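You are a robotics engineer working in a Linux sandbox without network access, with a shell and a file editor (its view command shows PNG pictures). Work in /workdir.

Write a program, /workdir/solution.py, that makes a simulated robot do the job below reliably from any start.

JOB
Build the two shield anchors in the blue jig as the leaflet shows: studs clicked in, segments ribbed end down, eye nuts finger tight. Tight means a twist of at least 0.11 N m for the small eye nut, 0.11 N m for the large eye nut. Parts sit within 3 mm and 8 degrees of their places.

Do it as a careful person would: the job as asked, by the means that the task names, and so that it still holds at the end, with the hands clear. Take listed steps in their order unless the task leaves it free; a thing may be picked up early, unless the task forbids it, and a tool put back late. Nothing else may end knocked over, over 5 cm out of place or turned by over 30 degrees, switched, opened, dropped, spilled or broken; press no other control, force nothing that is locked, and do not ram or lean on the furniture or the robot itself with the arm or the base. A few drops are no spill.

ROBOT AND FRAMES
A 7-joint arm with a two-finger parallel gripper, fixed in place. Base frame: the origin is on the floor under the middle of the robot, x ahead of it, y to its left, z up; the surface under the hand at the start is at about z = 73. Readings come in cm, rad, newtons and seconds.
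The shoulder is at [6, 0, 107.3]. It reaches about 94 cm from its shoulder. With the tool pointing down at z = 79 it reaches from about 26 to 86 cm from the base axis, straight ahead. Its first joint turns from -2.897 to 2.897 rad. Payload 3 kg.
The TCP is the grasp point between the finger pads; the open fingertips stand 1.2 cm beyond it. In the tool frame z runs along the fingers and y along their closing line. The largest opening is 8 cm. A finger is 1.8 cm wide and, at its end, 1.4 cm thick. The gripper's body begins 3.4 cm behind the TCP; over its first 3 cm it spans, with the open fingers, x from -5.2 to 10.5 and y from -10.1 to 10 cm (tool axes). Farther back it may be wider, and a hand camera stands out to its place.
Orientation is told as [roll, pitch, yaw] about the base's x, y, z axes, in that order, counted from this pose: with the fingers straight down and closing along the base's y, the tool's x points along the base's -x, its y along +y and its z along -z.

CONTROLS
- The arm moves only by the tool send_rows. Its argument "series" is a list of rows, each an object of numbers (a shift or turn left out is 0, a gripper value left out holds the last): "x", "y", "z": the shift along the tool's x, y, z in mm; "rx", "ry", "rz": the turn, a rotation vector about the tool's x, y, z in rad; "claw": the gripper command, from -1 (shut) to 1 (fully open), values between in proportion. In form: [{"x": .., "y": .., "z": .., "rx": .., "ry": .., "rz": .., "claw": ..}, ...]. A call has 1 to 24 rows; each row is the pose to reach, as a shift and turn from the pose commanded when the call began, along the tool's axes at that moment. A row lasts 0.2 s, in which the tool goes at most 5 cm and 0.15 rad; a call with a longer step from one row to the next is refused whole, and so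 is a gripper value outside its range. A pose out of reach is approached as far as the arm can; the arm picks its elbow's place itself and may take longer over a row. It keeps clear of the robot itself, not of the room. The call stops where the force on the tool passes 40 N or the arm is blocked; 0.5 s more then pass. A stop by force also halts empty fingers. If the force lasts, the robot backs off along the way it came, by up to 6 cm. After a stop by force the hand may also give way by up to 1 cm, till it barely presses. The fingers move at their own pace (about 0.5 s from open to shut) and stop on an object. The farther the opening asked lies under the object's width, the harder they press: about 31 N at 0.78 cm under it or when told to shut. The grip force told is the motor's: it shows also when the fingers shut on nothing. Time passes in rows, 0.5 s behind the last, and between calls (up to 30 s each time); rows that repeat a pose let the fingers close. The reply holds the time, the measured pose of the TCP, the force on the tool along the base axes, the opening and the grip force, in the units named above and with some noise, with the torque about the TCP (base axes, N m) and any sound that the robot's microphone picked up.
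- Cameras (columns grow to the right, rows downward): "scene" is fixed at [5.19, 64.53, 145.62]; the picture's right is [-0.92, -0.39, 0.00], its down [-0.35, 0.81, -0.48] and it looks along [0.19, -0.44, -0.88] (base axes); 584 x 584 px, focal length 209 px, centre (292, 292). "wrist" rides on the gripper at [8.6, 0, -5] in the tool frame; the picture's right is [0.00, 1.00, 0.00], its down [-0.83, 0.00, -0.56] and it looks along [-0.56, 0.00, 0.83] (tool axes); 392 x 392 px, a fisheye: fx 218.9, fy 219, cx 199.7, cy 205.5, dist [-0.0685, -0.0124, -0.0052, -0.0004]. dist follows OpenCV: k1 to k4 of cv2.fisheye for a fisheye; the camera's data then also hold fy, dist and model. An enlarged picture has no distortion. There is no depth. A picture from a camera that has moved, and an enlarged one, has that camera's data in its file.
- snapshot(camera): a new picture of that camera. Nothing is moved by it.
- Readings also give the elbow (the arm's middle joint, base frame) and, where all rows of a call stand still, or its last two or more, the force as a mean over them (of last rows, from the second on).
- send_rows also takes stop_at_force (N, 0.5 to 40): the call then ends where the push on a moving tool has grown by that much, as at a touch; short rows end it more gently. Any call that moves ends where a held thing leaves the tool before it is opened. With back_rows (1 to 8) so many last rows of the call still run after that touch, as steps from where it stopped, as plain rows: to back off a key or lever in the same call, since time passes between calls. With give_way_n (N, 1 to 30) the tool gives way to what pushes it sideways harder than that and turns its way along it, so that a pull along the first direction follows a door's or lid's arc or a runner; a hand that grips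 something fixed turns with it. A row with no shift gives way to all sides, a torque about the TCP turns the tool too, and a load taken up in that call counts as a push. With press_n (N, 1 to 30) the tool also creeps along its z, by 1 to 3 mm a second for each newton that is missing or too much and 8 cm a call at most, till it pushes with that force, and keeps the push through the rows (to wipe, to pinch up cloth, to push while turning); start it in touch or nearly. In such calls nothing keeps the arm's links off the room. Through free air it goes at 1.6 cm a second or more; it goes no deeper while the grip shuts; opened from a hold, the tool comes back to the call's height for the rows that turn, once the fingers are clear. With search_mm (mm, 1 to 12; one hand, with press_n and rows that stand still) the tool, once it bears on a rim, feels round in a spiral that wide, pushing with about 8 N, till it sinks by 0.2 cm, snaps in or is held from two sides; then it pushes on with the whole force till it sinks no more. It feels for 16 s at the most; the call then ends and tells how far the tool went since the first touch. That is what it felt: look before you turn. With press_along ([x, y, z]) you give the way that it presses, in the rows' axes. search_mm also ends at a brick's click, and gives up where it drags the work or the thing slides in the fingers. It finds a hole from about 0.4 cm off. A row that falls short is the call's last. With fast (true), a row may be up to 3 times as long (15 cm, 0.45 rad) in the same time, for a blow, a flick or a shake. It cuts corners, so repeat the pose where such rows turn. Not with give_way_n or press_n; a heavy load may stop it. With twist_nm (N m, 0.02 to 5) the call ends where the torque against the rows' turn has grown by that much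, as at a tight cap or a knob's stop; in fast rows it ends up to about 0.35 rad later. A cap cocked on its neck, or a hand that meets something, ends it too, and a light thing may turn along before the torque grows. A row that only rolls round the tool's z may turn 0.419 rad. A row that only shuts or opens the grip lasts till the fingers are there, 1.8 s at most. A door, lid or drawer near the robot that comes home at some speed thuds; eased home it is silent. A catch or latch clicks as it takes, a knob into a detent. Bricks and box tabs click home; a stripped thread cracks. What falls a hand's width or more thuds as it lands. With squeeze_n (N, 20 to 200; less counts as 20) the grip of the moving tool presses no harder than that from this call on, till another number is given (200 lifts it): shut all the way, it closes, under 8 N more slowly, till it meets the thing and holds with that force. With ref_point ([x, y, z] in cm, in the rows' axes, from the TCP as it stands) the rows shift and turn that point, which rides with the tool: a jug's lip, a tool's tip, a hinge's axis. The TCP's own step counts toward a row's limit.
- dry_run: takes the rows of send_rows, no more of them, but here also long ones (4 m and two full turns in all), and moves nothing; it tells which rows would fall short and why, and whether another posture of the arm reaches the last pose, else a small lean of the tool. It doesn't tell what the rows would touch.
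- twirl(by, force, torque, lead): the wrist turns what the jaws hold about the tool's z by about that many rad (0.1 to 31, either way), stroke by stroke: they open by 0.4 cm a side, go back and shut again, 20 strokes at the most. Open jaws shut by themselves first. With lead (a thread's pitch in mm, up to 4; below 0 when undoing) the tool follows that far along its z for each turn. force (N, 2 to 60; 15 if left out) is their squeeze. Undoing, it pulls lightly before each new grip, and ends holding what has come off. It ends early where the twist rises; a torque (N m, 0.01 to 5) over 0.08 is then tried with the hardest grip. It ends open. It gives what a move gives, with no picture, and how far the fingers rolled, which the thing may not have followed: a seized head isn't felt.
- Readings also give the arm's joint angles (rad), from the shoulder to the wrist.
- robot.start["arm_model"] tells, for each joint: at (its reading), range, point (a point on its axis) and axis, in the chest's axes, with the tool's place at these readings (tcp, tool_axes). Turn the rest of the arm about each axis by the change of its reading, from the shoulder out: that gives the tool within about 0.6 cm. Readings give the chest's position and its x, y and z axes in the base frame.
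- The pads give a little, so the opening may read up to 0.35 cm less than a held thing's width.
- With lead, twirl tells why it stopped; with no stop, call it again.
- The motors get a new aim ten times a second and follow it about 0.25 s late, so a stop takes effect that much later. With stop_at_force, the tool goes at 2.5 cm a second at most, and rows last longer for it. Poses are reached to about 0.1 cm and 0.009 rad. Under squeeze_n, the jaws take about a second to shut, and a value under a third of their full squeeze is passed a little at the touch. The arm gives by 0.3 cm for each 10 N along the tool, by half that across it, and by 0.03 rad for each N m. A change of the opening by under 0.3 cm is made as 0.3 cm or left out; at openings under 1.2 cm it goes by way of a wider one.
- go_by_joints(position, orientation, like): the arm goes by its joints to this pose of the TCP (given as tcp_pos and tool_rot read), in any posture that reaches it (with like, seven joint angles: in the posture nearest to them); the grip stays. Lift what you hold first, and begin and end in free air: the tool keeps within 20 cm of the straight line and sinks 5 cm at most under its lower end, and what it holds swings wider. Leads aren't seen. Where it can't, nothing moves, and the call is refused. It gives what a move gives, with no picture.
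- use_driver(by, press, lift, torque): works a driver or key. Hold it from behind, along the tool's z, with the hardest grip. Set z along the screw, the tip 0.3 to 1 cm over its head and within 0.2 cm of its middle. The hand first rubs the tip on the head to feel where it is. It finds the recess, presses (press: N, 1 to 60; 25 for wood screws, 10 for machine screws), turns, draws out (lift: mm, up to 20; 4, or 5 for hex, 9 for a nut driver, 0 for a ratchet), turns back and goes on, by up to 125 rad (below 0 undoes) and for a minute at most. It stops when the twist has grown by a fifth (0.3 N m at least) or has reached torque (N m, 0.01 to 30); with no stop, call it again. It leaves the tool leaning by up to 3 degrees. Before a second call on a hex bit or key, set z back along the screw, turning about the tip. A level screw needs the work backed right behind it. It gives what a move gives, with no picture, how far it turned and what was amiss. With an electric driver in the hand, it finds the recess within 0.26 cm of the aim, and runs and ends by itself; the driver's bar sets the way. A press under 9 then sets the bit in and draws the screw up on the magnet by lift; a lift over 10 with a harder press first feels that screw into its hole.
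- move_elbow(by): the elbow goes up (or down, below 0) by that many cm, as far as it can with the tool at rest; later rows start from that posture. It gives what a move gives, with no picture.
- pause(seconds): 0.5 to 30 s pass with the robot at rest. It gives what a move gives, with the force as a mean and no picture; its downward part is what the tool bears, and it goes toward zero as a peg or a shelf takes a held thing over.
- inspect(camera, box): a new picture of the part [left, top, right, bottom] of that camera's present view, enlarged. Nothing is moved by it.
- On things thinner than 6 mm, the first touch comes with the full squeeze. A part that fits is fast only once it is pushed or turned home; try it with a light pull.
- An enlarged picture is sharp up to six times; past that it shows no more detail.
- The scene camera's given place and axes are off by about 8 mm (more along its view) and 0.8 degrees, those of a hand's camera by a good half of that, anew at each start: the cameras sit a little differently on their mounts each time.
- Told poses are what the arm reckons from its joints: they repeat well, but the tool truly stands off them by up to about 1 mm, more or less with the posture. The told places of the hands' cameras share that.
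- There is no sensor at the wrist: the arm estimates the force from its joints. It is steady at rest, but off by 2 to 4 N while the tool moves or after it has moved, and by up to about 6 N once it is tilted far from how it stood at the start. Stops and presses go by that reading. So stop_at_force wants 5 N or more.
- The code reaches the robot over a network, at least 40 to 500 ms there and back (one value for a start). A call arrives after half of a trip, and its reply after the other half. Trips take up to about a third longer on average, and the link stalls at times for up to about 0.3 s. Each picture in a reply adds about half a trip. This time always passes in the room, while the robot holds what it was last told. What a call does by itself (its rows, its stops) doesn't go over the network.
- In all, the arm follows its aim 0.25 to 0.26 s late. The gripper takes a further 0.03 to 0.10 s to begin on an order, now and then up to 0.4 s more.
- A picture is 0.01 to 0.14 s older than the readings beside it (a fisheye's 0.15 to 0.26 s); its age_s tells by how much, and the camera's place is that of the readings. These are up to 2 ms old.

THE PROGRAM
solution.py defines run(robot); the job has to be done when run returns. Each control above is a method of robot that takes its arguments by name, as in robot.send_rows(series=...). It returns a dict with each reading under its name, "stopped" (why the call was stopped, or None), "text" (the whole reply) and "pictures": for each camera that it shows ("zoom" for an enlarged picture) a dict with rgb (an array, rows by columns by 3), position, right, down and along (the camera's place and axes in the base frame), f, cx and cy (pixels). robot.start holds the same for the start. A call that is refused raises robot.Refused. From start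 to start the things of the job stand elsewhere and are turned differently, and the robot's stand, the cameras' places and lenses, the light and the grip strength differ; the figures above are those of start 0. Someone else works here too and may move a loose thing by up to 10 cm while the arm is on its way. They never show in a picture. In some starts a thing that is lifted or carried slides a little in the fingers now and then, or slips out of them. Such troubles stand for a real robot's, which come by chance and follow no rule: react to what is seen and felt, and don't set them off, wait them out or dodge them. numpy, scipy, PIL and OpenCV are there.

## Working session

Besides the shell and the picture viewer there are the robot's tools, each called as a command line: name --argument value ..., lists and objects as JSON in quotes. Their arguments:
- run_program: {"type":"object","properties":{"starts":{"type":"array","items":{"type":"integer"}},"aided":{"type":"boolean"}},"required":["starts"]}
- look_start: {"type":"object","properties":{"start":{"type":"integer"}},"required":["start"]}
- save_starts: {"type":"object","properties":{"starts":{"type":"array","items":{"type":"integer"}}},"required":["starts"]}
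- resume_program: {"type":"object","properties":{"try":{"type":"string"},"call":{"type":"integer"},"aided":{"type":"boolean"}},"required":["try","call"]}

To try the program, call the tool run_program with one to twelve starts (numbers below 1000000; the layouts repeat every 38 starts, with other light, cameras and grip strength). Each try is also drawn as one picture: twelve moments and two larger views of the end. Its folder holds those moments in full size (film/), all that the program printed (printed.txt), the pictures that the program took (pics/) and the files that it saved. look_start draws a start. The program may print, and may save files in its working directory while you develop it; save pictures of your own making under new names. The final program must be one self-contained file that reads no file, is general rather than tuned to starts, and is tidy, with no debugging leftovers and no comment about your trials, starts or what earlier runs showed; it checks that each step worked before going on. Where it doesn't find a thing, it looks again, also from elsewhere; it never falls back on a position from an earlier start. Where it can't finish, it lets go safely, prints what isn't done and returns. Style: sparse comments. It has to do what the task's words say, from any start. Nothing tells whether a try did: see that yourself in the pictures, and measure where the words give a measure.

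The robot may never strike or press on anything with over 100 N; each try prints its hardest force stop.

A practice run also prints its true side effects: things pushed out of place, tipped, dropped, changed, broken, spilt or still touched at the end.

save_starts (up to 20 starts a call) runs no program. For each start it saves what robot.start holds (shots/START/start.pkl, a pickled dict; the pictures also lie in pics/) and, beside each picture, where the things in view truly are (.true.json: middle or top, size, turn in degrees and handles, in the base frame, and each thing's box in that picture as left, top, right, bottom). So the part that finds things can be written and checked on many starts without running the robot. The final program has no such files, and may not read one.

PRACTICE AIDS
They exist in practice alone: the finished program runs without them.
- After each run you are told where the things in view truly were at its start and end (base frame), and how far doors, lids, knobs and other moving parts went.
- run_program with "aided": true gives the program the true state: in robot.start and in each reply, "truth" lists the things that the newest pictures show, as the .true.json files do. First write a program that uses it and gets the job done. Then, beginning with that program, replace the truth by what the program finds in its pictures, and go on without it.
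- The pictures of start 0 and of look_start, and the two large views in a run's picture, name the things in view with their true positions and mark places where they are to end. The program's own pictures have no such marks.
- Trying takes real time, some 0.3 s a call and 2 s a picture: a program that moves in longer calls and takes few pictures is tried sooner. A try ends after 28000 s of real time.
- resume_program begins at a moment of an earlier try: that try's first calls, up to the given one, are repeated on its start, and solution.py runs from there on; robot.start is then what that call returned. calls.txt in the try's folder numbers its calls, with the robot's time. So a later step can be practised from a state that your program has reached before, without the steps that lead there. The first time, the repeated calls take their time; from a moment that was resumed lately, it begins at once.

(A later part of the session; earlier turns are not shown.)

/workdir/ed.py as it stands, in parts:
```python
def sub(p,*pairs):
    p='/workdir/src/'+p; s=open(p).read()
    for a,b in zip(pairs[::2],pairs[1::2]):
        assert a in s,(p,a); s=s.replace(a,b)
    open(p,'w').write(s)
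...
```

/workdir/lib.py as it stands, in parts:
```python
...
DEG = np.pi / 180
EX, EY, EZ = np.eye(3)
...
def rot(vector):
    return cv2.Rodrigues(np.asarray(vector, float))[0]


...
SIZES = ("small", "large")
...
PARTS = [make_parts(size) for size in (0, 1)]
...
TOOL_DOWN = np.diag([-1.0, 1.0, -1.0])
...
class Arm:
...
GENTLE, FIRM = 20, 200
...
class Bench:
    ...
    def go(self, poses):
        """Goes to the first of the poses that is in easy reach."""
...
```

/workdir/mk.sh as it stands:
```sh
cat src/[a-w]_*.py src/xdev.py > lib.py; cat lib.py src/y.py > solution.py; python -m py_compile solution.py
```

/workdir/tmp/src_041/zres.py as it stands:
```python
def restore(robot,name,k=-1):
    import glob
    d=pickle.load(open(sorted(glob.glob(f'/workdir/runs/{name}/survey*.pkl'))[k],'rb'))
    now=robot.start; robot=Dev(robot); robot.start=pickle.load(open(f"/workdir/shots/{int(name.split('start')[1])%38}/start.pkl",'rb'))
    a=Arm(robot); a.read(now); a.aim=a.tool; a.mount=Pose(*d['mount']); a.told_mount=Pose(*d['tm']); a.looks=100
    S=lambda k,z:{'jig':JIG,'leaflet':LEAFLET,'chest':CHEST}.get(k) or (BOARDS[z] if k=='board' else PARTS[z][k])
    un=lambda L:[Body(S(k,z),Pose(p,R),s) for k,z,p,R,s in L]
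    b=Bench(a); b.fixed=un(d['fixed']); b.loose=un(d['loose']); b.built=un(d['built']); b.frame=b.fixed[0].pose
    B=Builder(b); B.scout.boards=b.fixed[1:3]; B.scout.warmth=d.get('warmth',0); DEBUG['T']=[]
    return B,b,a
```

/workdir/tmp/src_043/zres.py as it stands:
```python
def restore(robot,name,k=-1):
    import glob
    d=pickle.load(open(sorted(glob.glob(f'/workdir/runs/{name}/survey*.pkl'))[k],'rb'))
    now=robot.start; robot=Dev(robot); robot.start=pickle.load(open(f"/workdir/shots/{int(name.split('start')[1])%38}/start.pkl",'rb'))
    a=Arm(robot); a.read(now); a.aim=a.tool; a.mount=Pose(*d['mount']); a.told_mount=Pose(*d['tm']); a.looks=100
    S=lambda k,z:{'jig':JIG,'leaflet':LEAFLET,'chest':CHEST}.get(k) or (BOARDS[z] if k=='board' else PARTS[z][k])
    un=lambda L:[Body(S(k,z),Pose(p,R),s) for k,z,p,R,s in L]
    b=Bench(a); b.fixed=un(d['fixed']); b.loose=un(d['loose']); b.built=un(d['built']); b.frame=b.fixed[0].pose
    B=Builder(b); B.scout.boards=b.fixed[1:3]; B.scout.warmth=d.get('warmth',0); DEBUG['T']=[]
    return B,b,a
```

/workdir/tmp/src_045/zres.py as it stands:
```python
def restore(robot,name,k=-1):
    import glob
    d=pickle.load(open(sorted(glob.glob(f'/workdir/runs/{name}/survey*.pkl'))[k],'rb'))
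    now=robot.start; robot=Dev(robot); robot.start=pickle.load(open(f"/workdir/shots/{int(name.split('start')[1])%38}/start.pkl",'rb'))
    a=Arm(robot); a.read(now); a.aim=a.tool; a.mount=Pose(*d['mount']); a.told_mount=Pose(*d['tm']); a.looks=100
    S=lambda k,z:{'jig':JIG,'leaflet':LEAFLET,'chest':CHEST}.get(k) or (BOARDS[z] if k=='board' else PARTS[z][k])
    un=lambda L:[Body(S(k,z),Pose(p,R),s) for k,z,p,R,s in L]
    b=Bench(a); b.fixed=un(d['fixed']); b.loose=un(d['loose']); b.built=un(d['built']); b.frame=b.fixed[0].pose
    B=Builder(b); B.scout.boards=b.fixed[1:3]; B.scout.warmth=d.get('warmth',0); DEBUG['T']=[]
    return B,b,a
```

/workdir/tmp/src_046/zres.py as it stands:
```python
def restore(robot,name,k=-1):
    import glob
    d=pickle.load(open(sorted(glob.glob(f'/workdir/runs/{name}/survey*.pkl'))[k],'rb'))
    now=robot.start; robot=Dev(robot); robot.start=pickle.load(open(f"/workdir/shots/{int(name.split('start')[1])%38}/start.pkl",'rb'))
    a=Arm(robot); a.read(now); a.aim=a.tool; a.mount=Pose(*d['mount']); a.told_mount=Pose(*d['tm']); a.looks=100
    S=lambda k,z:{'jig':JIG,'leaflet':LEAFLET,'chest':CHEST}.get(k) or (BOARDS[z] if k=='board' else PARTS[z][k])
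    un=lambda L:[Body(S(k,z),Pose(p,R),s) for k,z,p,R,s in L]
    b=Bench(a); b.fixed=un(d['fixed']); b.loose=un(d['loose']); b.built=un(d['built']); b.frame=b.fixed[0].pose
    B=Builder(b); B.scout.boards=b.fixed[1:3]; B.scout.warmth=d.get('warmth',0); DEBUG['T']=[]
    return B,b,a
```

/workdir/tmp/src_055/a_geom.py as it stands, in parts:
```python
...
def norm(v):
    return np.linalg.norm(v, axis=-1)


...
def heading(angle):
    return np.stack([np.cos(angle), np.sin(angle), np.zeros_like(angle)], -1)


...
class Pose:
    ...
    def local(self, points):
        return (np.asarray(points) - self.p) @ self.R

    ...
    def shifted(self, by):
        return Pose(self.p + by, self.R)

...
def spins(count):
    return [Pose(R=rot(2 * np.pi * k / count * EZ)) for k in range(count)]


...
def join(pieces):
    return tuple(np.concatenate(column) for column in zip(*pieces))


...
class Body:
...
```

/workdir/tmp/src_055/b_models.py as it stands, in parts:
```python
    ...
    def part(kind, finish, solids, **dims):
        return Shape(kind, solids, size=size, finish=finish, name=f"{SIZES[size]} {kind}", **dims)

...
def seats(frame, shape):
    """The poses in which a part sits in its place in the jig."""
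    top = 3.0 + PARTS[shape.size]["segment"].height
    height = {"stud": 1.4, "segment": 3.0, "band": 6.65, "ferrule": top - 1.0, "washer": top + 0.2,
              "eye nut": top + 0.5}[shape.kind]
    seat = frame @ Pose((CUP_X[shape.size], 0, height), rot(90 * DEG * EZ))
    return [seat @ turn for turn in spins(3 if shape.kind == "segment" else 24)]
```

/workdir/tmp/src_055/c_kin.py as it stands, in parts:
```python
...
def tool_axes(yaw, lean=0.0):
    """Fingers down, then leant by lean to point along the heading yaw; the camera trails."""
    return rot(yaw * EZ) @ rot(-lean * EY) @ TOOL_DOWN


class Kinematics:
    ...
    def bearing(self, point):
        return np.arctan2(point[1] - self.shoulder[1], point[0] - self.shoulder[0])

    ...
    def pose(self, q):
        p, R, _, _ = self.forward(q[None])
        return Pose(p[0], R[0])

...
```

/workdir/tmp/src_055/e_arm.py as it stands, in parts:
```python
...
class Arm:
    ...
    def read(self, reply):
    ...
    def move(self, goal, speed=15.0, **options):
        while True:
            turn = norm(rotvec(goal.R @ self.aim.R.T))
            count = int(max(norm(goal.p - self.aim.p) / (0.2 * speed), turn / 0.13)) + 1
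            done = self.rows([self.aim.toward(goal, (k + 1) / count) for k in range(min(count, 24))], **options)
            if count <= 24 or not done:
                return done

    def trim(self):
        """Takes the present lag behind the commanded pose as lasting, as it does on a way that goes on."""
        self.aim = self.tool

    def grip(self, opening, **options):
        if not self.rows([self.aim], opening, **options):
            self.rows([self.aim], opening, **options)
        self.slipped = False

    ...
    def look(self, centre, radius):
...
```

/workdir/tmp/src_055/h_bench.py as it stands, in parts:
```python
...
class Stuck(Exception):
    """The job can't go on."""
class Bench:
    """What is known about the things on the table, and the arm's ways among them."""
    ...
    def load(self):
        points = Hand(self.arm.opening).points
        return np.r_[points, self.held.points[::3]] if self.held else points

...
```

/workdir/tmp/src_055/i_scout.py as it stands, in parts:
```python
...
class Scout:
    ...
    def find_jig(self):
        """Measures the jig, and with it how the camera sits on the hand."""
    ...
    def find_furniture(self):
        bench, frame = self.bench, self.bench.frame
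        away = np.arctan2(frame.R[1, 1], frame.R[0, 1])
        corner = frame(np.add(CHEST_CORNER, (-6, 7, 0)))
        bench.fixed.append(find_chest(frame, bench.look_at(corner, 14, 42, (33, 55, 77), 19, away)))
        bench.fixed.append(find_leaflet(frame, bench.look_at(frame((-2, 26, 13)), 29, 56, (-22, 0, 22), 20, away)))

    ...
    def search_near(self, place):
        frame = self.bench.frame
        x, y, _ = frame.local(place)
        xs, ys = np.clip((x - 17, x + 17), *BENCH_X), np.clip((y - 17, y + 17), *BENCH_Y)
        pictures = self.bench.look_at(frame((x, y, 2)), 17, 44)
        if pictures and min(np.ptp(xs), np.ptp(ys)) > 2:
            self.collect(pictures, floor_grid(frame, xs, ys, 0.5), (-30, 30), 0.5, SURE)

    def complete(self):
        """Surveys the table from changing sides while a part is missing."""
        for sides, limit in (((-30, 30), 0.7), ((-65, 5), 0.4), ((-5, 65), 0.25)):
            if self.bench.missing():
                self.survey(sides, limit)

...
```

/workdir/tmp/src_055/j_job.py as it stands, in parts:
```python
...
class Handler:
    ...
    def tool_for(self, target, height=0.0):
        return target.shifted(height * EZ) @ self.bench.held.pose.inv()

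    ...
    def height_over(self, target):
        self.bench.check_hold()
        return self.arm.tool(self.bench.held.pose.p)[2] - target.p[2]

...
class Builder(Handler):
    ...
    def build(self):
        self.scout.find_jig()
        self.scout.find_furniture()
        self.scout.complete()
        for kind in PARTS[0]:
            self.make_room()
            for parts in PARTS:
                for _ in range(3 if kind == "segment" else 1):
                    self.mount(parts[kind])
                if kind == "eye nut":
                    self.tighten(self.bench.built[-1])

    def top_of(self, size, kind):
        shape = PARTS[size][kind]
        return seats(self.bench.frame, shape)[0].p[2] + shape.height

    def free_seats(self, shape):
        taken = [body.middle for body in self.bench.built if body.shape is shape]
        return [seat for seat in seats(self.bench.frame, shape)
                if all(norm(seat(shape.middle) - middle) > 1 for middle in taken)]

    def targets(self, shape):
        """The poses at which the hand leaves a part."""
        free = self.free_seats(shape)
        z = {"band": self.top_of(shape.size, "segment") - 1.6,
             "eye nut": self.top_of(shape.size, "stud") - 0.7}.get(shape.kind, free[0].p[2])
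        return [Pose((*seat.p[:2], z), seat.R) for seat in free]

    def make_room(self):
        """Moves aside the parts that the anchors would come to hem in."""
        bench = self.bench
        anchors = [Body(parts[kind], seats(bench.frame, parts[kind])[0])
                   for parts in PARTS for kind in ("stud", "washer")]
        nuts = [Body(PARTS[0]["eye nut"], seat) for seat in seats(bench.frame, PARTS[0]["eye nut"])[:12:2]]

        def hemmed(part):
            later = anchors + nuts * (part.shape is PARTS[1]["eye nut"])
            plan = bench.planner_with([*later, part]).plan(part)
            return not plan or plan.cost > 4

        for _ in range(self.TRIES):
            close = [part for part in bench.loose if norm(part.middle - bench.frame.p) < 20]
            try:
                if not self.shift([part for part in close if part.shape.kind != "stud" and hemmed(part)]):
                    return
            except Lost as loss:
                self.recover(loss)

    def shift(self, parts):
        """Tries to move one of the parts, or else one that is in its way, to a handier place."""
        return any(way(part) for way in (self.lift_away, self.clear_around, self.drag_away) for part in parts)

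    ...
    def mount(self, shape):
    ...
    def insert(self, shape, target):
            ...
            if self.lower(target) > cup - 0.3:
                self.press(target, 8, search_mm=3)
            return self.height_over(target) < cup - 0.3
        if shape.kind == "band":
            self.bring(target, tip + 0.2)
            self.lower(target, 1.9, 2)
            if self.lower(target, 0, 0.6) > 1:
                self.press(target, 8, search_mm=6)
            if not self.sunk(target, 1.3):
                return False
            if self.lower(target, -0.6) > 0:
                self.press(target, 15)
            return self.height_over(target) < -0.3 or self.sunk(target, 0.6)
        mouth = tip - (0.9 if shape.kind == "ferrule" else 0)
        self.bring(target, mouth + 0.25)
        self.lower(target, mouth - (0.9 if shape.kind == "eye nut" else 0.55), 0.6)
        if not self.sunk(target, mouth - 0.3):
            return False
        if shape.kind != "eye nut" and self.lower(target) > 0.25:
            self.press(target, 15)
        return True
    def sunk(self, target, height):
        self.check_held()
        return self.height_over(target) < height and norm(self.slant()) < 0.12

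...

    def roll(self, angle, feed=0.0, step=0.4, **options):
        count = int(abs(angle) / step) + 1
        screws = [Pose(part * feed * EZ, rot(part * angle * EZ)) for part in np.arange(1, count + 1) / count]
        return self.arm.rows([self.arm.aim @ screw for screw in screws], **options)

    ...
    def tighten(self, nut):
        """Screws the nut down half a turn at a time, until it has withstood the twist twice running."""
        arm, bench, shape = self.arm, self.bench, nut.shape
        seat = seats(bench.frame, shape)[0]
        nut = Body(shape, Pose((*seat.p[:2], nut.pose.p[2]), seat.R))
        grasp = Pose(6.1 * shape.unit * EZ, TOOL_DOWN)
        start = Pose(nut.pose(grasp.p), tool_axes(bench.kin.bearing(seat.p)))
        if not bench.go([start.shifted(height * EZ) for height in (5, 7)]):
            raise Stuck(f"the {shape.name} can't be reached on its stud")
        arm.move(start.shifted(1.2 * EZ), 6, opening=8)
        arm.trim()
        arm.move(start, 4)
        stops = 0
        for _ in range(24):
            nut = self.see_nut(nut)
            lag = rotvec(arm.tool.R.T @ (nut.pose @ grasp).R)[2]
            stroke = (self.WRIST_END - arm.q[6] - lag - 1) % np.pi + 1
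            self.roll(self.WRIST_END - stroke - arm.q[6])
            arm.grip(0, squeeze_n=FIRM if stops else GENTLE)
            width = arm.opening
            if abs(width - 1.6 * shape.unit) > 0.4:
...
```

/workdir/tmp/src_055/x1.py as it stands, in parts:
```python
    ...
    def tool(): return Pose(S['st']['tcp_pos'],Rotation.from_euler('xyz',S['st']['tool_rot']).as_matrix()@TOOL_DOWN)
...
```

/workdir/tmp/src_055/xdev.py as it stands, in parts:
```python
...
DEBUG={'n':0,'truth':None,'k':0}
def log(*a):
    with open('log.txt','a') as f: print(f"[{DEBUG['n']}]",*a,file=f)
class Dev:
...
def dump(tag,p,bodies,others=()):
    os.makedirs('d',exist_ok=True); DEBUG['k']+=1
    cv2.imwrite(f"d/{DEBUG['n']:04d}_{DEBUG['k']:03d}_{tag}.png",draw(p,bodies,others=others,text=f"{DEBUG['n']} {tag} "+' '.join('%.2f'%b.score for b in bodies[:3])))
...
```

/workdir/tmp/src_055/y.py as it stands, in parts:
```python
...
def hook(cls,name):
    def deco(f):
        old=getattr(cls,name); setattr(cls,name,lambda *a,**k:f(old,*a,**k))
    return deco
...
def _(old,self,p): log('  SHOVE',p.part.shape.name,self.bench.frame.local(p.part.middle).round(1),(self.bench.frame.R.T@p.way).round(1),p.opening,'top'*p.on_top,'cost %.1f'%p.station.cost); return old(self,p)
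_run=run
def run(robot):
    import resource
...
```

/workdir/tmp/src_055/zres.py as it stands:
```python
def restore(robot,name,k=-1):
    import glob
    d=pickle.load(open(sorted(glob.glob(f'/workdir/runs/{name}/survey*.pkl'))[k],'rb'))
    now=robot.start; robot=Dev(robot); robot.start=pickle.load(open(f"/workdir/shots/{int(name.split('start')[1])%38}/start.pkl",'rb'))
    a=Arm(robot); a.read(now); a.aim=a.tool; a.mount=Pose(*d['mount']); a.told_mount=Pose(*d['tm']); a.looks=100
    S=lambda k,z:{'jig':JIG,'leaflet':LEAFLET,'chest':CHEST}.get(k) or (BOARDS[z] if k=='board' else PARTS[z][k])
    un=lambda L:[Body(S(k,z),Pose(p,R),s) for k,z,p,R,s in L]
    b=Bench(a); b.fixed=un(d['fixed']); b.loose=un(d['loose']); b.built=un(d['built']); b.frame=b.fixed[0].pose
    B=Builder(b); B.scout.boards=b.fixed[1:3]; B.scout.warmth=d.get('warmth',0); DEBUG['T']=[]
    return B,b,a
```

```bash
cd /workdir; export OMP_NUM_THREADS=1; sed -n 1,100p src/b_models.py; grep -n "STILL_THERE *[,=]\|SURE.*=" src/[a-j]_*.py | head -3; python - <<'EOF'
import glob,re,numpy as np
C=[];L=[]
for f in glob.glob('runs/0[345]*/log.txt'):
    if int(f[5:8])<38: continue
    cur=''
    for l in open(f):
        if '] pick' in l: cur=l
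        if 'confirm' in l and 'segment' in cur: C.append(float(l.split()[3]))
        if 'lodged' in l and 'segment' in l: L.append(float(l.split()[4])); cur=''
print(len(C),np.percentile(C,[0,1,5,25,50,95]),len(L),np.sort(L)[-25:],np.percentile(L,[5,50,75]))
EOF
```

```text
# ---------------------------------------------------------------- the things of the job

TABLE_Z = 73.0
BENCH_X, BENCH_Y = (-44, 58), (-25, 36)
CHEST_CORNER = (BENCH_X[0] - 2.5, 1, 22)
CUP_X = (-6.5, 6.5)
CUP_TOP = 4.9
PLATE_TOP = 1.3
BOARD_TOP = 0.9
PEG_SHOULDER = 1.7
RACK_TOP = 2.7
SLOTS_X = (-3.5, 1.5, -8.5)
SEGMENT_HALF = 54 * DEG
SIZES = ("small", "large")
ROUND = ("stud", "band", "ferrule", "washer")


def make_parts(size):
    r = (0.8, 1.0)[size]
    tall, long = (10.8, 12.3)[size], (7.4, 8.6)[size]
    inner, outer = r + 0.04, 1.5 * r + 0.22

    def part(kind, finish, solids, **dims):
        return Shape(kind, solids, size=size, finish=finish, name=f"{SIZES[size]} {kind}", **dims)

    def ring(kind, finish, hole, rim, height, bevel):
        profile = [(hole, bevel, 1), (rim, bevel, 1), (rim, height - bevel, 1), (hole, height - bevel, 1)]
        if kind == "ferrule":
            profile[:1] = [(hole, height - 0.3, 1), (rim - 0.14, height - 0.3, 0), (rim - 0.14, bevel, 1)]
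        return part(kind, finish, [Lathe(profile)], rim=rim, height=height)

    foot, neck, plain = ((1.17, 1.08, 7.22), (1.44, 1.31, 8.88))[size]
    stud = Lathe([(0, 0, 0), (foot, 0, 1), (neck, 1.58, 1), (r - 0.04, 1.58, 0), (r - 0.04, plain, 1),
                  (r, plain + 0.12, 0), (r, tall - 0.2, 0), (r - 0.14, tall, 2), (0, tall, 0)])
    ribs = [(outer, z, 0.5) for z in (0.95, 1.57, 2.19)]
    segment = Lathe([(inner + 0.2, 0, 1), (outer, 0, 1), *ribs, (outer, 3.25, 0), (outer + 0.16, 3.45, 0),
                     (outer + 0.16, 3.65, 1), (outer, 3.65, 0), (outer, long - 0.62, 0.6),
                     (outer - 0.22, long, 1.5), (inner, long, 1.5), (inner, 0.8, 0)], SEGMENT_HALF)
    collar = Lathe([(r, 0.04, 1), (2.2 * r, 0.04, 1), (2.2 * r, 1.6 * r - 0.04, 1), (r, 1.6 * r - 0.04, 1)])
    parts = [part("stud", "bronze", [stud], rim=r, height=tall),
             part("segment", "bronze", [segment], rim=outer, height=long, inner=inner),
             ring("band", "black", outer + 0.05, outer + 0.21, 1.0, 0.03),
             ring("ferrule", "steel", r + 0.055, outer + 0.19, 1.2, 0.01),
             ring("washer", "bronze", r + 0.05, outer + 0.58, 0.3, 0.04),
             part("eye nut", "bronze", [collar, Hoop(2.9 * r, 0.8 * r, 3.56 * r, 2.3)], rim=2.2 * r,
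                  height=7.26 * r, unit=r, pitch=r / 4)]
    return {p.kind: p for p in parts}


def make_jig():
    solids = [Box((-11, -4, 0), (11, 4, PLATE_TOP)), *[Box((x, -1.2, 0), (x + 2.3, 1.2, 0.6)) for x in (-13.3, 11)]]
    for x, r in zip(CUP_X, (2.3, 2.6)):
        solids.append(Lathe([(r - 0.86, PLATE_TOP, 0), (r, PLATE_TOP, 1), (r, CUP_TOP, 1), (r - 0.7, CUP_TOP, 1),
                             (r - 0.86, CUP_TOP - 0.14, 1)], at=(x, 0, 0), step=0.35))
    bolt = [(0, 0.6, 0), (0.5, 0.6, 0), (0.5, 1.0, 1), (0, 1.0, 0)]
    return Shape("jig", solids + [Lathe(bolt, at=(x, 0, 0)) for x in (-12.3, 12.3)])


def make_board(size):
    block, rack, ends, r = ((2.2, 1.3, 1.9, 0.6), (2.5, 1.4, 2.25, 0.8))[size]
    peg = [(0, BOARD_TOP, 0), (r + 0.5, BOARD_TOP, 0), (r + 0.5, PEG_SHOULDER, 0), (r, PEG_SHOULDER, 0), (r, 2.2, 1),
           (0, 2.2, 0)]
    return Shape("board", [Box((-11.5, -11, 0), (11.5, 11, BOARD_TOP)),
                           Box((-8.5 - ends, 8 - rack, BOARD_TOP), (1.5 + ends, 8 + rack, RACK_TOP)),
                           Box((7.5 - block, 8 - block, BOARD_TOP), (7.5 + block, 8 + block, RACK_TOP)),
                           Lathe(peg, at=(7, 0, 0))])


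class Drawing(Shape):
    """A shape that is recognised by the given lines alone."""

    def __init__(self, kind, solids, lines, step):
        super().__init__(kind, solids)
        self.lines = join([line_samples(a, b, step) for a, b in lines])

    def edges(self, eye):
        return self.lines


def finger_edges(opening):
    lines = [((0.88, 0.96, -0.45), (0.88, 0.96, 0.85)), ((0.8, 0.84, -0.53), (-0.8, 0.84, -0.53)),
             ((-0.88, 0.1, -0.53), (-0.88, 0.75, -0.53)), ((0.88, 0.1, 1.01), (0.88, 0.85, 1.01)),
             ((0.88, 0.88, -0.6), (0.88, 1.6, -1.7))] + opening / 2 * EY
    return Drawing("fingers", [Box((-1, -1, -1), (1, 1, 1))], [*lines, *lines * (1, -1, 1)], 0.07)


def make_leaflet():
    """It is drawn lying in its xy plane, with the middle of its lower edge at the origin."""
    lines = [((x, 0.8, 0), (x, 27, 0)) for x in (-21, -20.2, -6.73, 6.73, 20.2, 21)]
    lines += [((-20.2, y, 0), (20.2, y, 0)) for y in (0, 0.8, 9.55, 18.3, 27.05, 30.1)]
    return Drawing("leaflet", [Box((-21, 0, -0.3), (21, 30.1, 0))], lines, 1.5)


def make_chest():
    """The chest of drawers beside the table, from the near corner of its top."""
    lines = [((0, 0, 0), (-25, 0, 0)), ((0, 0, 0), (0, 25, 0))]
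    return Drawing("chest", [Box((-30, 0, -20), (0, 42, 0)), Box((-30, 8, 0), (-4, 42, 40))], lines, 1.0)

src/f_find.py:5:SURE, SEEN, LIKELY, STILL_THERE = 0.68, 0.54, 0.48, 0.4
420 [0.3    0.4919 0.55   0.61   0.64   0.72  ] 28 [0.38 0.38 0.41 0.41 0.42 0.42 0.43 0.45 0.46 0.46 0.47 0.49 0.49 0.5
 0.5  0.5  0.51 0.51 0.51 0.52 0.52 0.52 0.54 0.58 0.6 ] [0.347 0.48  0.51 ]
```

```bash
cd /workdir; python - <<'EOF'
import glob,re,collections
C=collections.Counter()
for f in glob.glob('runs/0[345]*/log.txt'):
    if int(f[5:8])<38: continue
    cur=None
    for l in open(f):
        if '] pick' in l or 'RECOVER' in l:
            if cur: C[cur]+=1
            cur='' if 'band' in l and 'pick' in l else None
        elif cur is not None:
            w=l.split()
            if len(w)>2 and w[1]=='press': cur+='P'
            if len(w)>2 and w[1]=='sunk': cur+=('T' if w[2]=='True' else 'd' if float(w[3])<-0.9 else 'f')+' '
print(C.most_common())
EOF
```

```text
[('PT ', 69), ('Pd T ', 16), ('Pf PT ', 16), ('T ', 16), ('Pf T ', 7), ('Pf f PT ', 5), ('d T ', 3), ('Pf T T ', 3), ('T T ', 3), ('PT PT ', 2), ('Pf d T ', 1), ('PT Pf PT ', 1), ('Pf Pd T ', 1), ('Pf f Pf f PT ', 1), ('Pd T T ', 1), ('T f T T ', 1), ('Pf f d T ', 1), ('Pf Pf T ', 1)]
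```

```bash
cd /workdir; export OMP_NUM_THREADS=1
ls runs/054_start212/*.pkl | cat -n | sed -n 8,14p; grep "pick.*band" runs/054_start212/log.txt; ./mk.sh; cat src/zres.py >> solution.py; cat >> solution.py <<'EOF'
def run(robot):
    B,b,a=restore(robot,'054_start212',9)
    print([x.shape.name for x in b.built])
    def show(size,tag):
        c=seats(b.frame,PARTS[size]['stud'])[0].p.copy(); c[2]=B.top_of(size,'segment')
        p=a.look(c,2.4); dump(tag,p,[])
        print(tag,[(t['tilt'],t['yaw']) for t in DEBUG['truth'] if t['name']==SIZES[size]+' shield segment'])
    for size in (0,1):
        c=seats(b.frame,PARTS[size]['stud'])[0].p.copy(); c[2]=B.top_of(size,'segment')-0.3
        S=seats(b.frame,PARTS[size]['segment'])
        R0=min((s.R@rot(k*np.pi*EZ+np.pi/2*EZ)@TOOL_DOWN for s in S for k in (0,1)),key=lambda R:R[:,0]@heading(b.kin.bearing(c)))
        P=Pose(c,R0)
        b.go([P.shifted(7*EZ)]); a.grip(8); a.move(P.shifted(3*EZ),6); show(size,'before')
        a.trim(); a.move(P,4,stop_at_force=10); a.grip(5.5)
        for k in (0,1,2):
            if k: B.roll(-np.pi/3)
            a.grip(0,squeeze_n=GENTLE); print('w',a.opening,a.force.round(),end=' ')
            a.grip(5.5); show(size,f'p{k}')
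        a.move(a.aim.shifted(3*EZ),6); a.robot.pause(seconds=20); show(size,'after')
EOF
```

```text
     8	runs/054_start212/survey_0427m.pkl
     9	runs/054_start212/survey_0455m.pkl
    10	runs/054_start212/survey_0483m.pkl
    11	runs/054_start212/survey_0514m.pkl
    12	runs/054_start212/survey_0577m.pkl
    13	runs/054_start212/survey_0606m.pkl
    14	runs/054_start212/survey_0635m.pkl
[483] pick small band [ -8.5 -12.4   0.5] cost 0.1 open 5.3 low 0 lean 0
[514] pick large band [  4.  -17.3   0.5] cost 0.2 open 5.9 low 0 lean 0
```

resume_program --try "054_start212" --call 483 --aided true

```text
start 212: the program ran to its end; ended at 953 s after 42 calls; force stops 0; side effects: none; picture: runs/058_start212/film.png
truly, at the start (base frame, cm): small shield segment middle [28.6, 65.0, 77.6], turned -41.0 degrees; small shield segment middle [32.4, 61.7, 77.6], turned -41.0 degrees; small shield segment middle [36.2, 58.4, 77.6], turned -41.0 degrees; small spring band middle [35.0, 30.8, 73.5], turned 70.0 degrees; small shield ferrule middle [47.8, 46.6, 73.6], turned -91.0 degrees; small shield washer middle [35.1, 48.7, 74.8], turned -41.0 degrees; large shield segment middle [57.8, 18.4, 74.2], turned 177.0 degrees; large shield segment middle [70.2, 18.2, 78.2], turned -46.0 degrees; large shield segment middle [73.7, 14.6, 78.2], turned -46.0 degrees; large spring band middle [40.4, 18.5, 73.5], turned 0.0 degrees; large shield ferrule middle [77.6, 32.6, 73.6], turned -147.0 degrees; large shield washer middle [71.7, 5.0, 74.8], turned -46.0 degrees; small cone stud middle [40.7, 54.4, 79.3], turned -41.0 degrees; small eye nut middle [29.8, 38.5, 74.7], turned -43.0 degrees; large cone stud middle [77.8, 10.2, 80.1], turned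 -46.0 degrees; large eye nut middle [81.6, 3.2, 74.8], turned 63.0 degrees
truly, at the end (base frame, cm): small shield segment middle [46.1, 39.1, 79.7], turned -45.0 degrees; small shield segment middle [45.5, 37.2, 79.7], turned -168.0 degrees; small shield segment middle [44.1, 38.5, 79.7], turned 76.0 degrees; small spring band middle [35.0, 30.8, 73.5], turned 70.0 degrees; small shield ferrule middle [47.8, 46.6, 73.6], turned -91.0 degrees; small shield washer middle [35.1, 48.7, 74.8], turned -41.0 degrees; large shield segment middle [55.3, 29.9, 80.3], turned -45.0 degrees; large shield segment middle [54.8, 27.6, 80.3], turned -167.0 degrees; large shield segment middle [53.2, 29.3, 80.3], turned 77.0 degrees; large spring band middle [40.4, 18.5, 73.5], turned 0.0 degrees; large shield ferrule middle [77.6, 32.6, 73.6], turned -147.0 degrees; large shield washer middle [71.6, 5.0, 74.8], turned -46.0 degrees; small cone stud middle [45.2, 38.2, 79.8], turned -60.0 degrees; small eye nut middle [29.8, 38.5, 74.7], turned -43.0 degrees; large cone stud middle [54.4, 29.0, 80.6], turned -29.0 degrees; large eye nut middle [81.6, 3.2, 74.8], turned 63.0 degrees
['small stud', 'large stud', 'small segment', 'small segment', 'small segment', 'large segment', 'large segment', 'large segment']
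before [(0, -45.0), (3, -165.0), (2, 74.0)]
w 2.58 [ 2. -1.  0.] p0 [(0, -42.0), (0, -165.0), (0, 74.0)]
w 2.6 [ 0. -2. -0.] p1 [(0, -46.0), (0, -162.0), (0, 75.0)]
w 2.6 [ 1. -1. -1.] p2 [(4, -45.0), (0, -168.0), (3, 76.0)]
after [(4, -45.0), (0, -168.0), (3, 76.0)]
before [(3, -44.0), (3, -165.0), (2, 74.0)]
w 3.06 [ 0. -2. -1.] p0 [(3, -45.0), (0, -165.0), (4, 75.0)]
w 3.2 [-2. -1.  1.] p1 [(3, -45.0), (0, -163.0), (0, 75.0)]
w 3.22 [ 1.  1. -0.] p2 [(0, -45.0), (2, -167.0), (1, 77.0)]
after [(0, -45.0), (2, -167.0), (0, 77.0)]
```

```bash
cd /workdir; export OMP_NUM_THREADS=1; ./mk.sh; cat src/zres.py >> solution.py; cat >> solution.py <<'EOF'
def run(robot):
    B,b,a=restore(robot,'054_start212',9)
    def show(size):
        c=seats(b.frame,PARTS[size]['stud'])[0].p.copy(); c[2]=B.top_of(size,'segment')
        p=a.look(c,2.4)
        return ''.join(str(t['tilt']) for t in DEBUG['truth'] if t['name']==SIZES[size]+' shield segment')
    for size in (0,1):
        W=2*PARTS[size]['segment'].rim
        c=seats(b.frame,PARTS[size]['stud'])[0].p.copy(); c[2]=B.top_of(size,'segment')-0.3
        S=seats(b.frame,PARTS[size]['segment'])
        R0=min((s.R@rot(k*np.pi*EZ+np.pi/2*EZ)@TOOL_DOWN for s in S for k in (0,1)),key=lambda R:R[:,0]@heading(b.kin.bearing(c)))
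        P=Pose(c,R0)
        b.go([P.shifted(7*EZ)]); a.grip(8); a.move(P.shifted(3*EZ),6)
        a.trim(); a.move(P,4,stop_at_force=10); a.grip(5.5); sg=-1
        for rep in range(12):
            for _ in range(4):
                a.grip(0,squeeze_n=FIRM); a.grip(5.5); s=show(size)
                if s!='000': break
            out=[s]
            for k in (0,1,2):
                if k: B.roll(sg*np.pi/3)
                if rep%3==0:
                    a.grip(0,squeeze_n=GENTLE); a.grip(a.opening+0.35); w=a.opening
                elif rep%3==1:
                    for d in (0.9,0.5,0.1): a.grip(W+d)
                    w=a.opening
                else:
                    a.grip(W); w=a.opening
                a.grip(W+2); out.append(show(size))
            sg=-sg
            print(size,'V',rep%3,w,*out)
EOF
```

```text
(no output)
```

resume_program --try "054_start212" --call 483 --aided true

```text
start 212: the program ran to its end; ended at 1542 s after 423 calls; force stops 0; side effects: none; picture: runs/059_start212/film.png
truly, at the start (base frame, cm): small shield segment middle [28.6, 65.0, 77.6], turned -41.0 degrees; small shield segment middle [32.4, 61.7, 77.6], turned -41.0 degrees; small shield segment middle [36.2, 58.4, 77.6], turned -41.0 degrees; small spring band middle [35.0, 30.8, 73.5], turned 70.0 degrees; small shield ferrule middle [47.8, 46.6, 73.6], turned -91.0 degrees; small shield washer middle [35.1, 48.7, 74.8], turned -41.0 degrees; large shield segment middle [57.8, 18.4, 74.2], turned 177.0 degrees; large shield segment middle [70.2, 18.2, 78.2], turned -46.0 degrees; large shield segment middle [73.7, 14.6, 78.2], turned -46.0 degrees; large spring band middle [40.4, 18.5, 73.5], turned 0.0 degrees; large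 shield ferrule middle [77.6, 32.6, 73.6], turned -147.0 degrees; large shield washer middle [71.7, 5.0, 74.8], turned -46.0 degrees; small cone stud middle [40.7, 54.4, 79.3], turned -41.0 degrees; small eye nut middle [29.8, 38.5, 74.7], turned -43.0 degrees; large cone stud middle [77.8, 10.2, 80.1], turned -46.0 degrees; large eye nut middle [81.6, 3.2, 74.8], turned 63.0 degrees
truly, at the end (base frame, cm): small shield segment middle [46.0, 38.9, 79.7], turned -45.0 degrees; small shield segment middle [45.5, 37.2, 79.7], turned -168.0 degrees; small shield segment middle [44.3, 38.5, 79.7], turned 75.0 degrees; small spring band middle [35.0, 30.8, 73.5], turned 70.0 degrees; small shield ferrule middle [47.8, 46.6, 73.6], turned -91.0 degrees; small shield washer middle [35.1, 48.7, 74.8], turned -41.0 degrees; large shield segment middle [55.3, 29.9, 80.3], turned -45.0 degrees; large shield segment middle [54.8, 27.8, 80.3], turned -165.0 degrees; large shield segment middle [53.1, 29.4, 80.3], turned 76.0 degrees; large spring band middle [40.4, 18.5, 73.5], turned 0.0 degrees; large shield ferrule middle [77.6, 32.6, 73.6], turned -147.0 degrees; large shield washer middle [71.6, 5.0, 74.8], turned -46.0 degrees; small cone stud middle [45.2, 38.2, 79.8], turned -60.0 degrees; small eye nut middle [29.8, 38.5, 74.7], turned -43.0 degrees; large cone stud middle [54.4, 29.0, 80.6], turned -29.0 degrees; large eye nut middle [81.6, 3.2, 74.8], turned 63.0 degrees
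0 V 0 2.97 133 000 300 020
0 V 1 2.99 300 000 000 000
0 V 2 2.85 003 003 000 000
0 V 0 2.92 030 030 233 003
0 V 1 2.94 033 000 000 000
0 V 2 2.83 330 000 000 000
0 V 0 2.99 033 000 300 000
0 V 1 2.99 400 000 000 000
0 V 2 2.85 233 033 000 000
0 V 0 2.97 302 000 030 000
0 V 1 2.99 040 000 000 000
0 V 2 2.88 303 000 000 000
1 V 0 3.61 434 303 320 000
1 V 1 3.5 400 000 000 000
1 V 2 3.4 134 004 330 030
1 V 0 3.52 430 030 020 000
1 V 1 3.52 030 000 300 000
1 V 2 3.5 003 003 020 000
1 V 0 3.61 031 003 400 020
1 V 1 3.59 430 030 030 000
1 V 2 3.4 233 133 330 430
1 V 0 3.61 431 033 030 202
1 V 1 3.52 404 404 400 000
1 V 2 3.4 400 000 030 003
```

```bash
cd /workdir; sed -n 100,133p src/b_models.py; grep -n "def seats" -A14 src/*.py | head -30
```

```text
class Hand(Shape):
    """The fingers at an opening, and the gripper's body, as boxes in the tool frame."""
    BODY = [Box((-2.1, -10.3, -6.5), (2.1, 10.3, -3.4)), Box((-3.0, -10.3, -12.3), (3.0, 10.3, -6.0)),
            Box((-5.3, -1.7, -8.2), (0, 1.7, -4.1)), Box((6.8, -1.8, -8.4), (10.7, 1.8, -4.3)),
            Box((0, -1, -9.8), (8, 1, -6.5)), Box((-4.5, -8.8, -15.6), (4.5, 4.5, -10.3))]
    FINGER = [((-0.9, 0, -0.6), (0.9, 1.45, 1.2)), ((-1.0, 0.8, -1.4), (1.0, 2.15, -0.55)),
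              ((-1.05, 1.3, -3.4), (1.05, 2.65, -1.4))]

    def __init__(self, opening):
        ends = [(np.array(box) + opening / 2 * EY) * (1, side, 1) for box in self.FINGER for side in (1, -1)]
        self.kind, self.solids = "hand", [Box(x.min(0), x.max(0)) for x in ends]
        self.middle, self.reach = np.array([0, 0, -1.0]), opening / 2 + 3.6

    def points(self):
        return np.concatenate([box.surface(0.4 if k < 2 else 0.8) for k, box in enumerate(self.solids)])


PARTS = [make_parts(size) for size in (0, 1)]
BOARDS = [make_board(size) for size in (0, 1)]
JIG = make_jig()
LEAFLET = make_leaflet()
CHEST = make_chest()


def seats(frame, shape):
    """The poses in which a part sits in its place in the jig."""
    top = 3.0 + PARTS[shape.size]["segment"].height
    height = {"stud": 1.4, "segment": 3.0, "band": 6.65, "ferrule": top - 1.0, "washer": top + 0.2,
              "eye nut": top + 0.5}[shape.kind]
    seat = frame @ Pose((CUP_X[shape.size], 0, height), rot(90 * DEG * EZ))
    return [seat @ turn for turn in spins(3 if shape.kind == "segment" else 24)]
src/b_models.py:127:def seats(frame, shape):
src/b_models.py-128-    """The poses in which a part sits in its place in the jig."""
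src/b_models.py-129-    top = 3.0 + PARTS[shape.size]["segment"].height
src/b_models.py-130-    height = {"stud": 1.4, "segment": 3.0, "band": 6.65, "ferrule": top - 1.0, "washer": top + 0.2,
src/b_models.py-131-              "eye nut": top + 0.5}[shape.kind]
src/b_models.py-132-    seat = frame @ Pose((CUP_X[shape.size], 0, height), rot(90 * DEG * EZ))
src/b_models.py-133-    return [seat @ turn for turn in spins(3 if shape.kind == "segment" else 24)]
```

```bash
cd /workdir; export OMP_NUM_THREADS=1; cat > tmp/e.py <<'EOF'
import sys; sys.path.insert(0,'/workdir')
from ed import *
sub('j_job.py','''            for parts in PARTS:
                for _ in range(3 if kind == "segment" else 1):
                    self.mount(parts[kind])
                if kind == "eye nut":
                    self.tighten(self.bench.built[-1])
''','''            for parts in PARTS:
                {"segment": self.fill, "band": self.bind}.get(kind, self.mount)(parts[kind])
                if kind == "eye nut":
                    self.tighten(self.bench.built[-1])

    def fill(self, shape):
        """Mounts an anchor's segments until all three are felt to be there."""
        for _ in range(4):
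            for _ in self.free_seats(shape):
                self.mount(shape)
            if self.all_there(shape):
                return
        raise Stuck(f"a {shape.name} doesn't stay in its place")

    def bind(self, shape):
        """Mounts a band. If that unseats a segment, the band comes off again and the segment goes back."""
        bench, segment = self.bench, PARTS[shape.size]["segment"]
        for _ in range(4):
            self.gather(segment)
            self.mount(shape)
            if self.all_there(segment):
                return
            print(f"a {segment.name} has come out")
            band = bench.built.pop()
            bench.loose.append(band)
            self.scout.search_near(band.middle)
            self.move_aside(lambda part: part.shape is shape and norm(part.middle - band.middle) < 7)
            self.fill(segment)
        raise Stuck(f"the {shape.name} couldn't be fitted")
''','''        for _ in range(self.TRIES):
            close = [part for part in bench.loose if norm(part.middle - bench.frame.p) < 20]
            try:
                if not self.shift([part for part in close if part.shape.kind != "stud" and hemmed(part)]):
                    return
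''','''        self.move_aside(lambda part: norm(part.middle - bench.frame.p) < 20 and part.shape.kind != "stud"
                        and hemmed(part))

    def move_aside(self, in_the_way):
        for _ in range(self.TRIES):
            try:
                if not self.shift(list(filter(in_the_way, self.bench.loose))):
                    return
''','''            if not self.sunk(target, 1.3):
                return False
''','''            if not self.sunk(target, 1.3):
                for height in (self.height_over(target) + 0.6, tip):
                    arm.move(self.tool_for(target, height), 1)
                return False
''','''    def roll(self, angle,''','''    def embrace(self, shape):
        """Sets the open fingers across the tops of an anchor's segments, square to each of them in turn."""
        arm, bench, opening = self.arm, self.bench, 2 * shape.rim + 2.4
        top = seats(bench.frame, shape)[0] @ Pose((shape.height - 0.3) * EZ, rot(90 * DEG * EZ) @ TOOL_DOWN)
        start = min((top @ turn for turn in spins(6)), key=lambda x: x.R[:, 0] @ heading(bench.kin.bearing(top.p)))
        self.descend(start, opening, shape)
        for turn in (-60, 60, 60):
            self.roll(turn * DEG)
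            yield
            arm.grip(opening)
        arm.move(arm.aim.shifted(4 * EZ), 6)

    def descend(self, pose, opening, shape):
        if not self.bench.go([pose.shifted(height * EZ) for height in (5, 7)]):
            raise Stuck(f"the {shape.name} can't be reached in the jig")
        self.arm.move(pose.shifted(1.2 * EZ), 6, opening=opening)
        self.arm.trim()
        self.arm.move(pose, 4)

    def gather(self, shape):
        """Nudges splayed segments upright; from a squeeze they would spring out again."""
        for _ in self.embrace(shape):
            for gap in (0.9, 0.5, 0.1):
                self.arm.grip(2 * shape.rim + gap)

    def all_there(self, shape):
        """Feels for each segment of an anchor, and strikes off those that are gone."""
        arm, bench = self.arm, self.bench
        segments = [part for part in bench.built if part.shape is shape]
        for _ in self.embrace(shape):
            arm.grip(2 * shape.rim + 0.3)
            arm.grip(2 * shape.rim - 0.8, squeeze_n=GENTLE)
            if arm.opening < 2 * shape.rim - 0.55:
                bench.built.remove(max(segments, key=lambda part: abs(part.pose.R[:, 0] @ arm.tool.R[:, 1])))
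        return not self.free_seats(shape)

    def roll(self, angle,''','''        start = Pose(nut.pose(grasp.p), tool_axes(bench.kin.bearing(seat.p)))
        if not bench.go([start.shifted(height * EZ) for height in (5, 7)]):
            raise Stuck(f"the {shape.name} can't be reached on its stud")
        arm.move(start.shifted(1.2 * EZ), 6, opening=8)
        arm.trim()
        arm.move(start, 4)
''','''        self.descend(Pose(nut.pose(grasp.p), tool_axes(bench.kin.bearing(seat.p))), 8, shape)
''')
EOF
python tmp/e.py; cat > tmp/h.py <<'EOF'
@hook(Builder,'embrace')
def _(old,self,shape):
    a=self.arm; out=[]
    for _ in old(self,shape):
        f,p=a.force,a.tool; yield; out.append('%.2f F%.0f d%.2f'%(a.opening-2*shape.rim,(a.force-f)@a.tool.R[:,1],p.local(a.tool.p)[1])+(' STOP' if a.reply['stopped'] else ''))
    log('  embrace',shape.name,' | '.join(out))
EOF
python - <<'EOF'
s=open('/workdir/src/y.py').read(); s=s.replace('_run=run\n',open('/workdir/tmp/h.py').read()+'_run=run\n'); open('/workdir/src/y.py','w').write(s)
EOF
./mk.sh; cat >> solution.py <<'EOF'
def run(robot):
    now=robot.start; robot=Dev(robot); robot.start=dict(pickle.load(open("/workdir/shots/227/start.pkl",'rb'))); DEBUG['T']=[]
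    a=Arm(robot); a.read(now); a.aim=a.tool; b=Bench(a); B=Builder(b)
    a.move(a.aim.shifted(8*EZ))
    B.scout.find_jig(); B.scout.find_furniture()
    b.built=[Body(P[k],s) for k in('stud','segment','band') for P in PARTS for s in seats(b.frame,P[k])[:3 if k=='segment' else 1]]
    B.scout.complete()
    print(b.frame([(-6.5,0,0),(6.5,0,0)]))
    print(B.all_there(PARTS[0]['segment']),B.all_there(PARTS[1]['segment']))
    print(''.join(l[:170]+'\n' for l in open('log.txt').read().split('\n') if 'review' not in l)[-2500:])
EOF
```

```text
(no output)
```

save_starts --starts '[227]'

```text
shots/227: start.pkl, pics/000_scene.true.json, pics/000_wrist.true.json
```

resume_program --try "055_start227" --call 595

```text
start 227: the program ran to its end; ended at 1007 s after 140 calls; force stops 0; side effects: none; picture: runs/061_start227/film.png
truly, at the start (base frame, cm): small shield segment middle [26.9, 55.2, 77.6], turned -45.0 degrees; small shield segment middle [30.5, 51.7, 77.6], turned -45.0 degrees; small shield segment middle [34.0, 48.2, 77.6], turned -45.0 degrees; small spring band middle [35.0, 18.6, 73.5], turned -5.0 degrees; small shield ferrule middle [31.9, 57.9, 73.6], turned -137.0 degrees; small shield washer middle [32.2, 38.5, 74.8], turned -45.0 degrees; large shield segment middle [44.1, 16.2, 77.3], turned -165.0 degrees; large shield segment middle [61.0, 11.5, 78.2], turned 86.0 degrees; large shield segment middle [87.2, 8.3, 77.3], turned -172.0 degrees; large spring band middle [46.1, 10.6, 73.5], turned -125.0 degrees; large shield ferrule middle [59.4, 28.5, 73.6], turned 128.0 degrees; large shield washer middle [71.8, -1.1, 74.8], turned -45.0 degrees; small cone stud middle [38.2, 43.8, 79.3], turned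 -45.0 degrees; small eye nut middle [55.1, 38.1, 74.2], turned 129.0 degrees; large cone stud middle [77.8, 4.2, 80.1], turned -45.0 degrees; large eye nut middle [65.3, -8.0, 75.3], turned -64.0 degrees
truly, at the end (base frame, cm): small shield segment middle [46.0, 31.8, 79.7], turned -45.0 degrees; small shield segment middle [45.5, 30.1, 79.7], turned -168.0 degrees; small shield segment middle [44.3, 31.4, 79.7], turned 77.0 degrees; small spring band middle [45.3, 31.2, 80.2], turned 47.0 degrees; small shield ferrule middle [31.9, 57.9, 73.6], turned -137.0 degrees; small shield washer middle [32.2, 38.5, 74.8], turned -45.0 degrees; large shield segment middle [61.7, 26.0, 73.6], turned -162.0 degrees; large shield segment middle [54.8, 20.7, 80.3], turned -168.0 degrees; large shield segment middle [53.3, 22.3, 80.3], turned 76.0 degrees; large spring band middle [54.5, 21.9, 80.2], turned -137.0 degrees; large shield ferrule middle [61.7, 32.5, 73.6], turned 85.0 degrees; large shield washer middle [71.8, -1.1, 74.8], turned -45.0 degrees; small cone stud middle [45.3, 31.1, 79.8], turned -59.0 degrees; small eye nut middle [55.1, 38.1, 74.2], turned 129.0 degrees; large cone stud middle [54.4, 21.9, 80.6], turned -15.0 degrees; large eye nut middle [65.3, -8.0, 75.3], turned -64.0 degrees
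truly, parts that move: desk fan vanes turns from 0 (shut) to 180 (open) degrees: 0 at the start, 0 to 0 on the way, 0 at the end
[[45.249 31.068 72.928]
 [54.425 21.86  72.919]]
True False
[103] collect: missing [] cpu 12 settles 12 wrong [] 
[121]   embrace small segment -0.23 F-0 d0.06 | -0.27 F-1 d-0.05 | -0.27 F-0 d-0.01
[140]   embrace large segment -0.27 F0 d0.05 | -0.27 F-0 d-0.05 | -0.73 F-6 d-0.26
```

```bash
cd /workdir; export OMP_NUM_THREADS=1
./mk.sh; cat src/zres.py >> solution.py; cat >> solution.py <<'EOF'
def run(robot):
    B,b,a=restore(robot,'061_start227')
    B.gather=lambda s:delattr(B,'gather'); B.mount=lambda s:delattr(B,'mount')
    try: B.bind(PARTS[1]['band'])
    except Exception as e: print('EXC',repr(e))
EOF
```

```text
(no output)
```

resume_program --try "055_start227" --call 595

```text
start 227: the program ran to its end; ended at 6672 s after 3698 calls; force stops 5, the hardest at 49 N; side effects: none; picture: runs/062_start227/film.png
truly, at the start (base frame, cm): small shield segment middle [26.9, 55.2, 77.6], turned -45.0 degrees; small shield segment middle [30.5, 51.7, 77.6], turned -45.0 degrees; small shield segment middle [34.0, 48.2, 77.6], turned -45.0 degrees; small spring band middle [35.0, 18.6, 73.5], turned -5.0 degrees; small shield ferrule middle [31.9, 57.9, 73.6], turned -137.0 degrees; small shield washer middle [32.2, 38.5, 74.8], turned -45.0 degrees; large shield segment middle [44.1, 16.2, 77.3], turned -165.0 degrees; large shield segment middle [61.0, 11.5, 78.2], turned 86.0 degrees; large shield segment middle [87.2, 8.3, 77.3], turned -172.0 degrees; large spring band middle [46.1, 10.6, 73.5], turned -125.0 degrees; large shield ferrule middle [59.4, 28.5, 73.6], turned 128.0 degrees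; large shield washer middle [71.8, -1.1, 74.8], turned -45.0 degrees; small cone stud middle [38.2, 43.8, 79.3], turned -45.0 degrees; small eye nut middle [55.1, 38.1, 74.2], turned 129.0 degrees; large cone stud middle [77.8, 4.2, 80.1], turned -45.0 degrees; large eye nut middle [65.3, -8.0, 75.3], turned -64.0 degrees
truly, at the end (base frame, cm): small shield segment middle [45.5, 30.1, 79.7], turned -165.0 degrees; small shield segment middle [44.3, 31.4, 79.7], turned 76.0 degrees; small spring band middle [45.2, 31.2, 80.2], turned 43.0 degrees; small shield ferrule middle [31.9, 57.9, 73.6], turned -137.0 degrees; small shield washer middle [32.2, 38.5, 74.8], turned -45.0 degrees; large shield segment middle [56.2, 24.1, 78.7], turned -41.0 degrees; large shield segment middle [54.7, 20.7, 80.3], turned -165.0 degrees; large shield segment middle [53.2, 22.3, 80.3], turned 75.0 degrees; large spring band middle [54.4, 21.9, 80.2], turned -131.0 degrees; large shield ferrule middle [65.0, 31.3, 73.6], turned 110.0 degrees; large shield washer middle [71.8, -1.1, 74.8], turned -45.0 degrees; small cone stud middle [45.3, 31.1, 79.8], turned -59.0 degrees; small eye nut middle [55.1, 38.1, 74.2], turned 129.0 degrees; large cone stud middle [54.4, 21.9, 80.6], turned -15.0 degrees; large eye nut middle [65.2, -8.1, 75.3], turned -64.0 degrees; large shield parts board middle [66.8, 3.9, 74.3], turned -45.0 degrees
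truly, parts that move: desk fan speed dial turns from 0 (shut) to 120 (open) degrees: 0 at the start, 0 to 0 on the way, 0 at the end; desk fan vanes turns from 0 (shut) to 180 (open) degrees: 0 at the start, 0 to 0 on the way, 0 at the end
a large segment has come out
the large segment had to be shoved
the large segment had to be shoved
the large segment had to be shoved
the large segment had to be shoved
the large segment had to be shoved
the large segment didn't go on
the large segment had to be shoved
the large segment had to be shoved
the large segment had to be shoved
the large segment had to be shoved
the large segment had to be shoved
the large segment had to be shoved
the large segment isn't in its place
the large segment isn't in its place
the large segment has moved
the large segment has moved
the large segment has moved
EXC Stuck("a large segment wasn't found")
```

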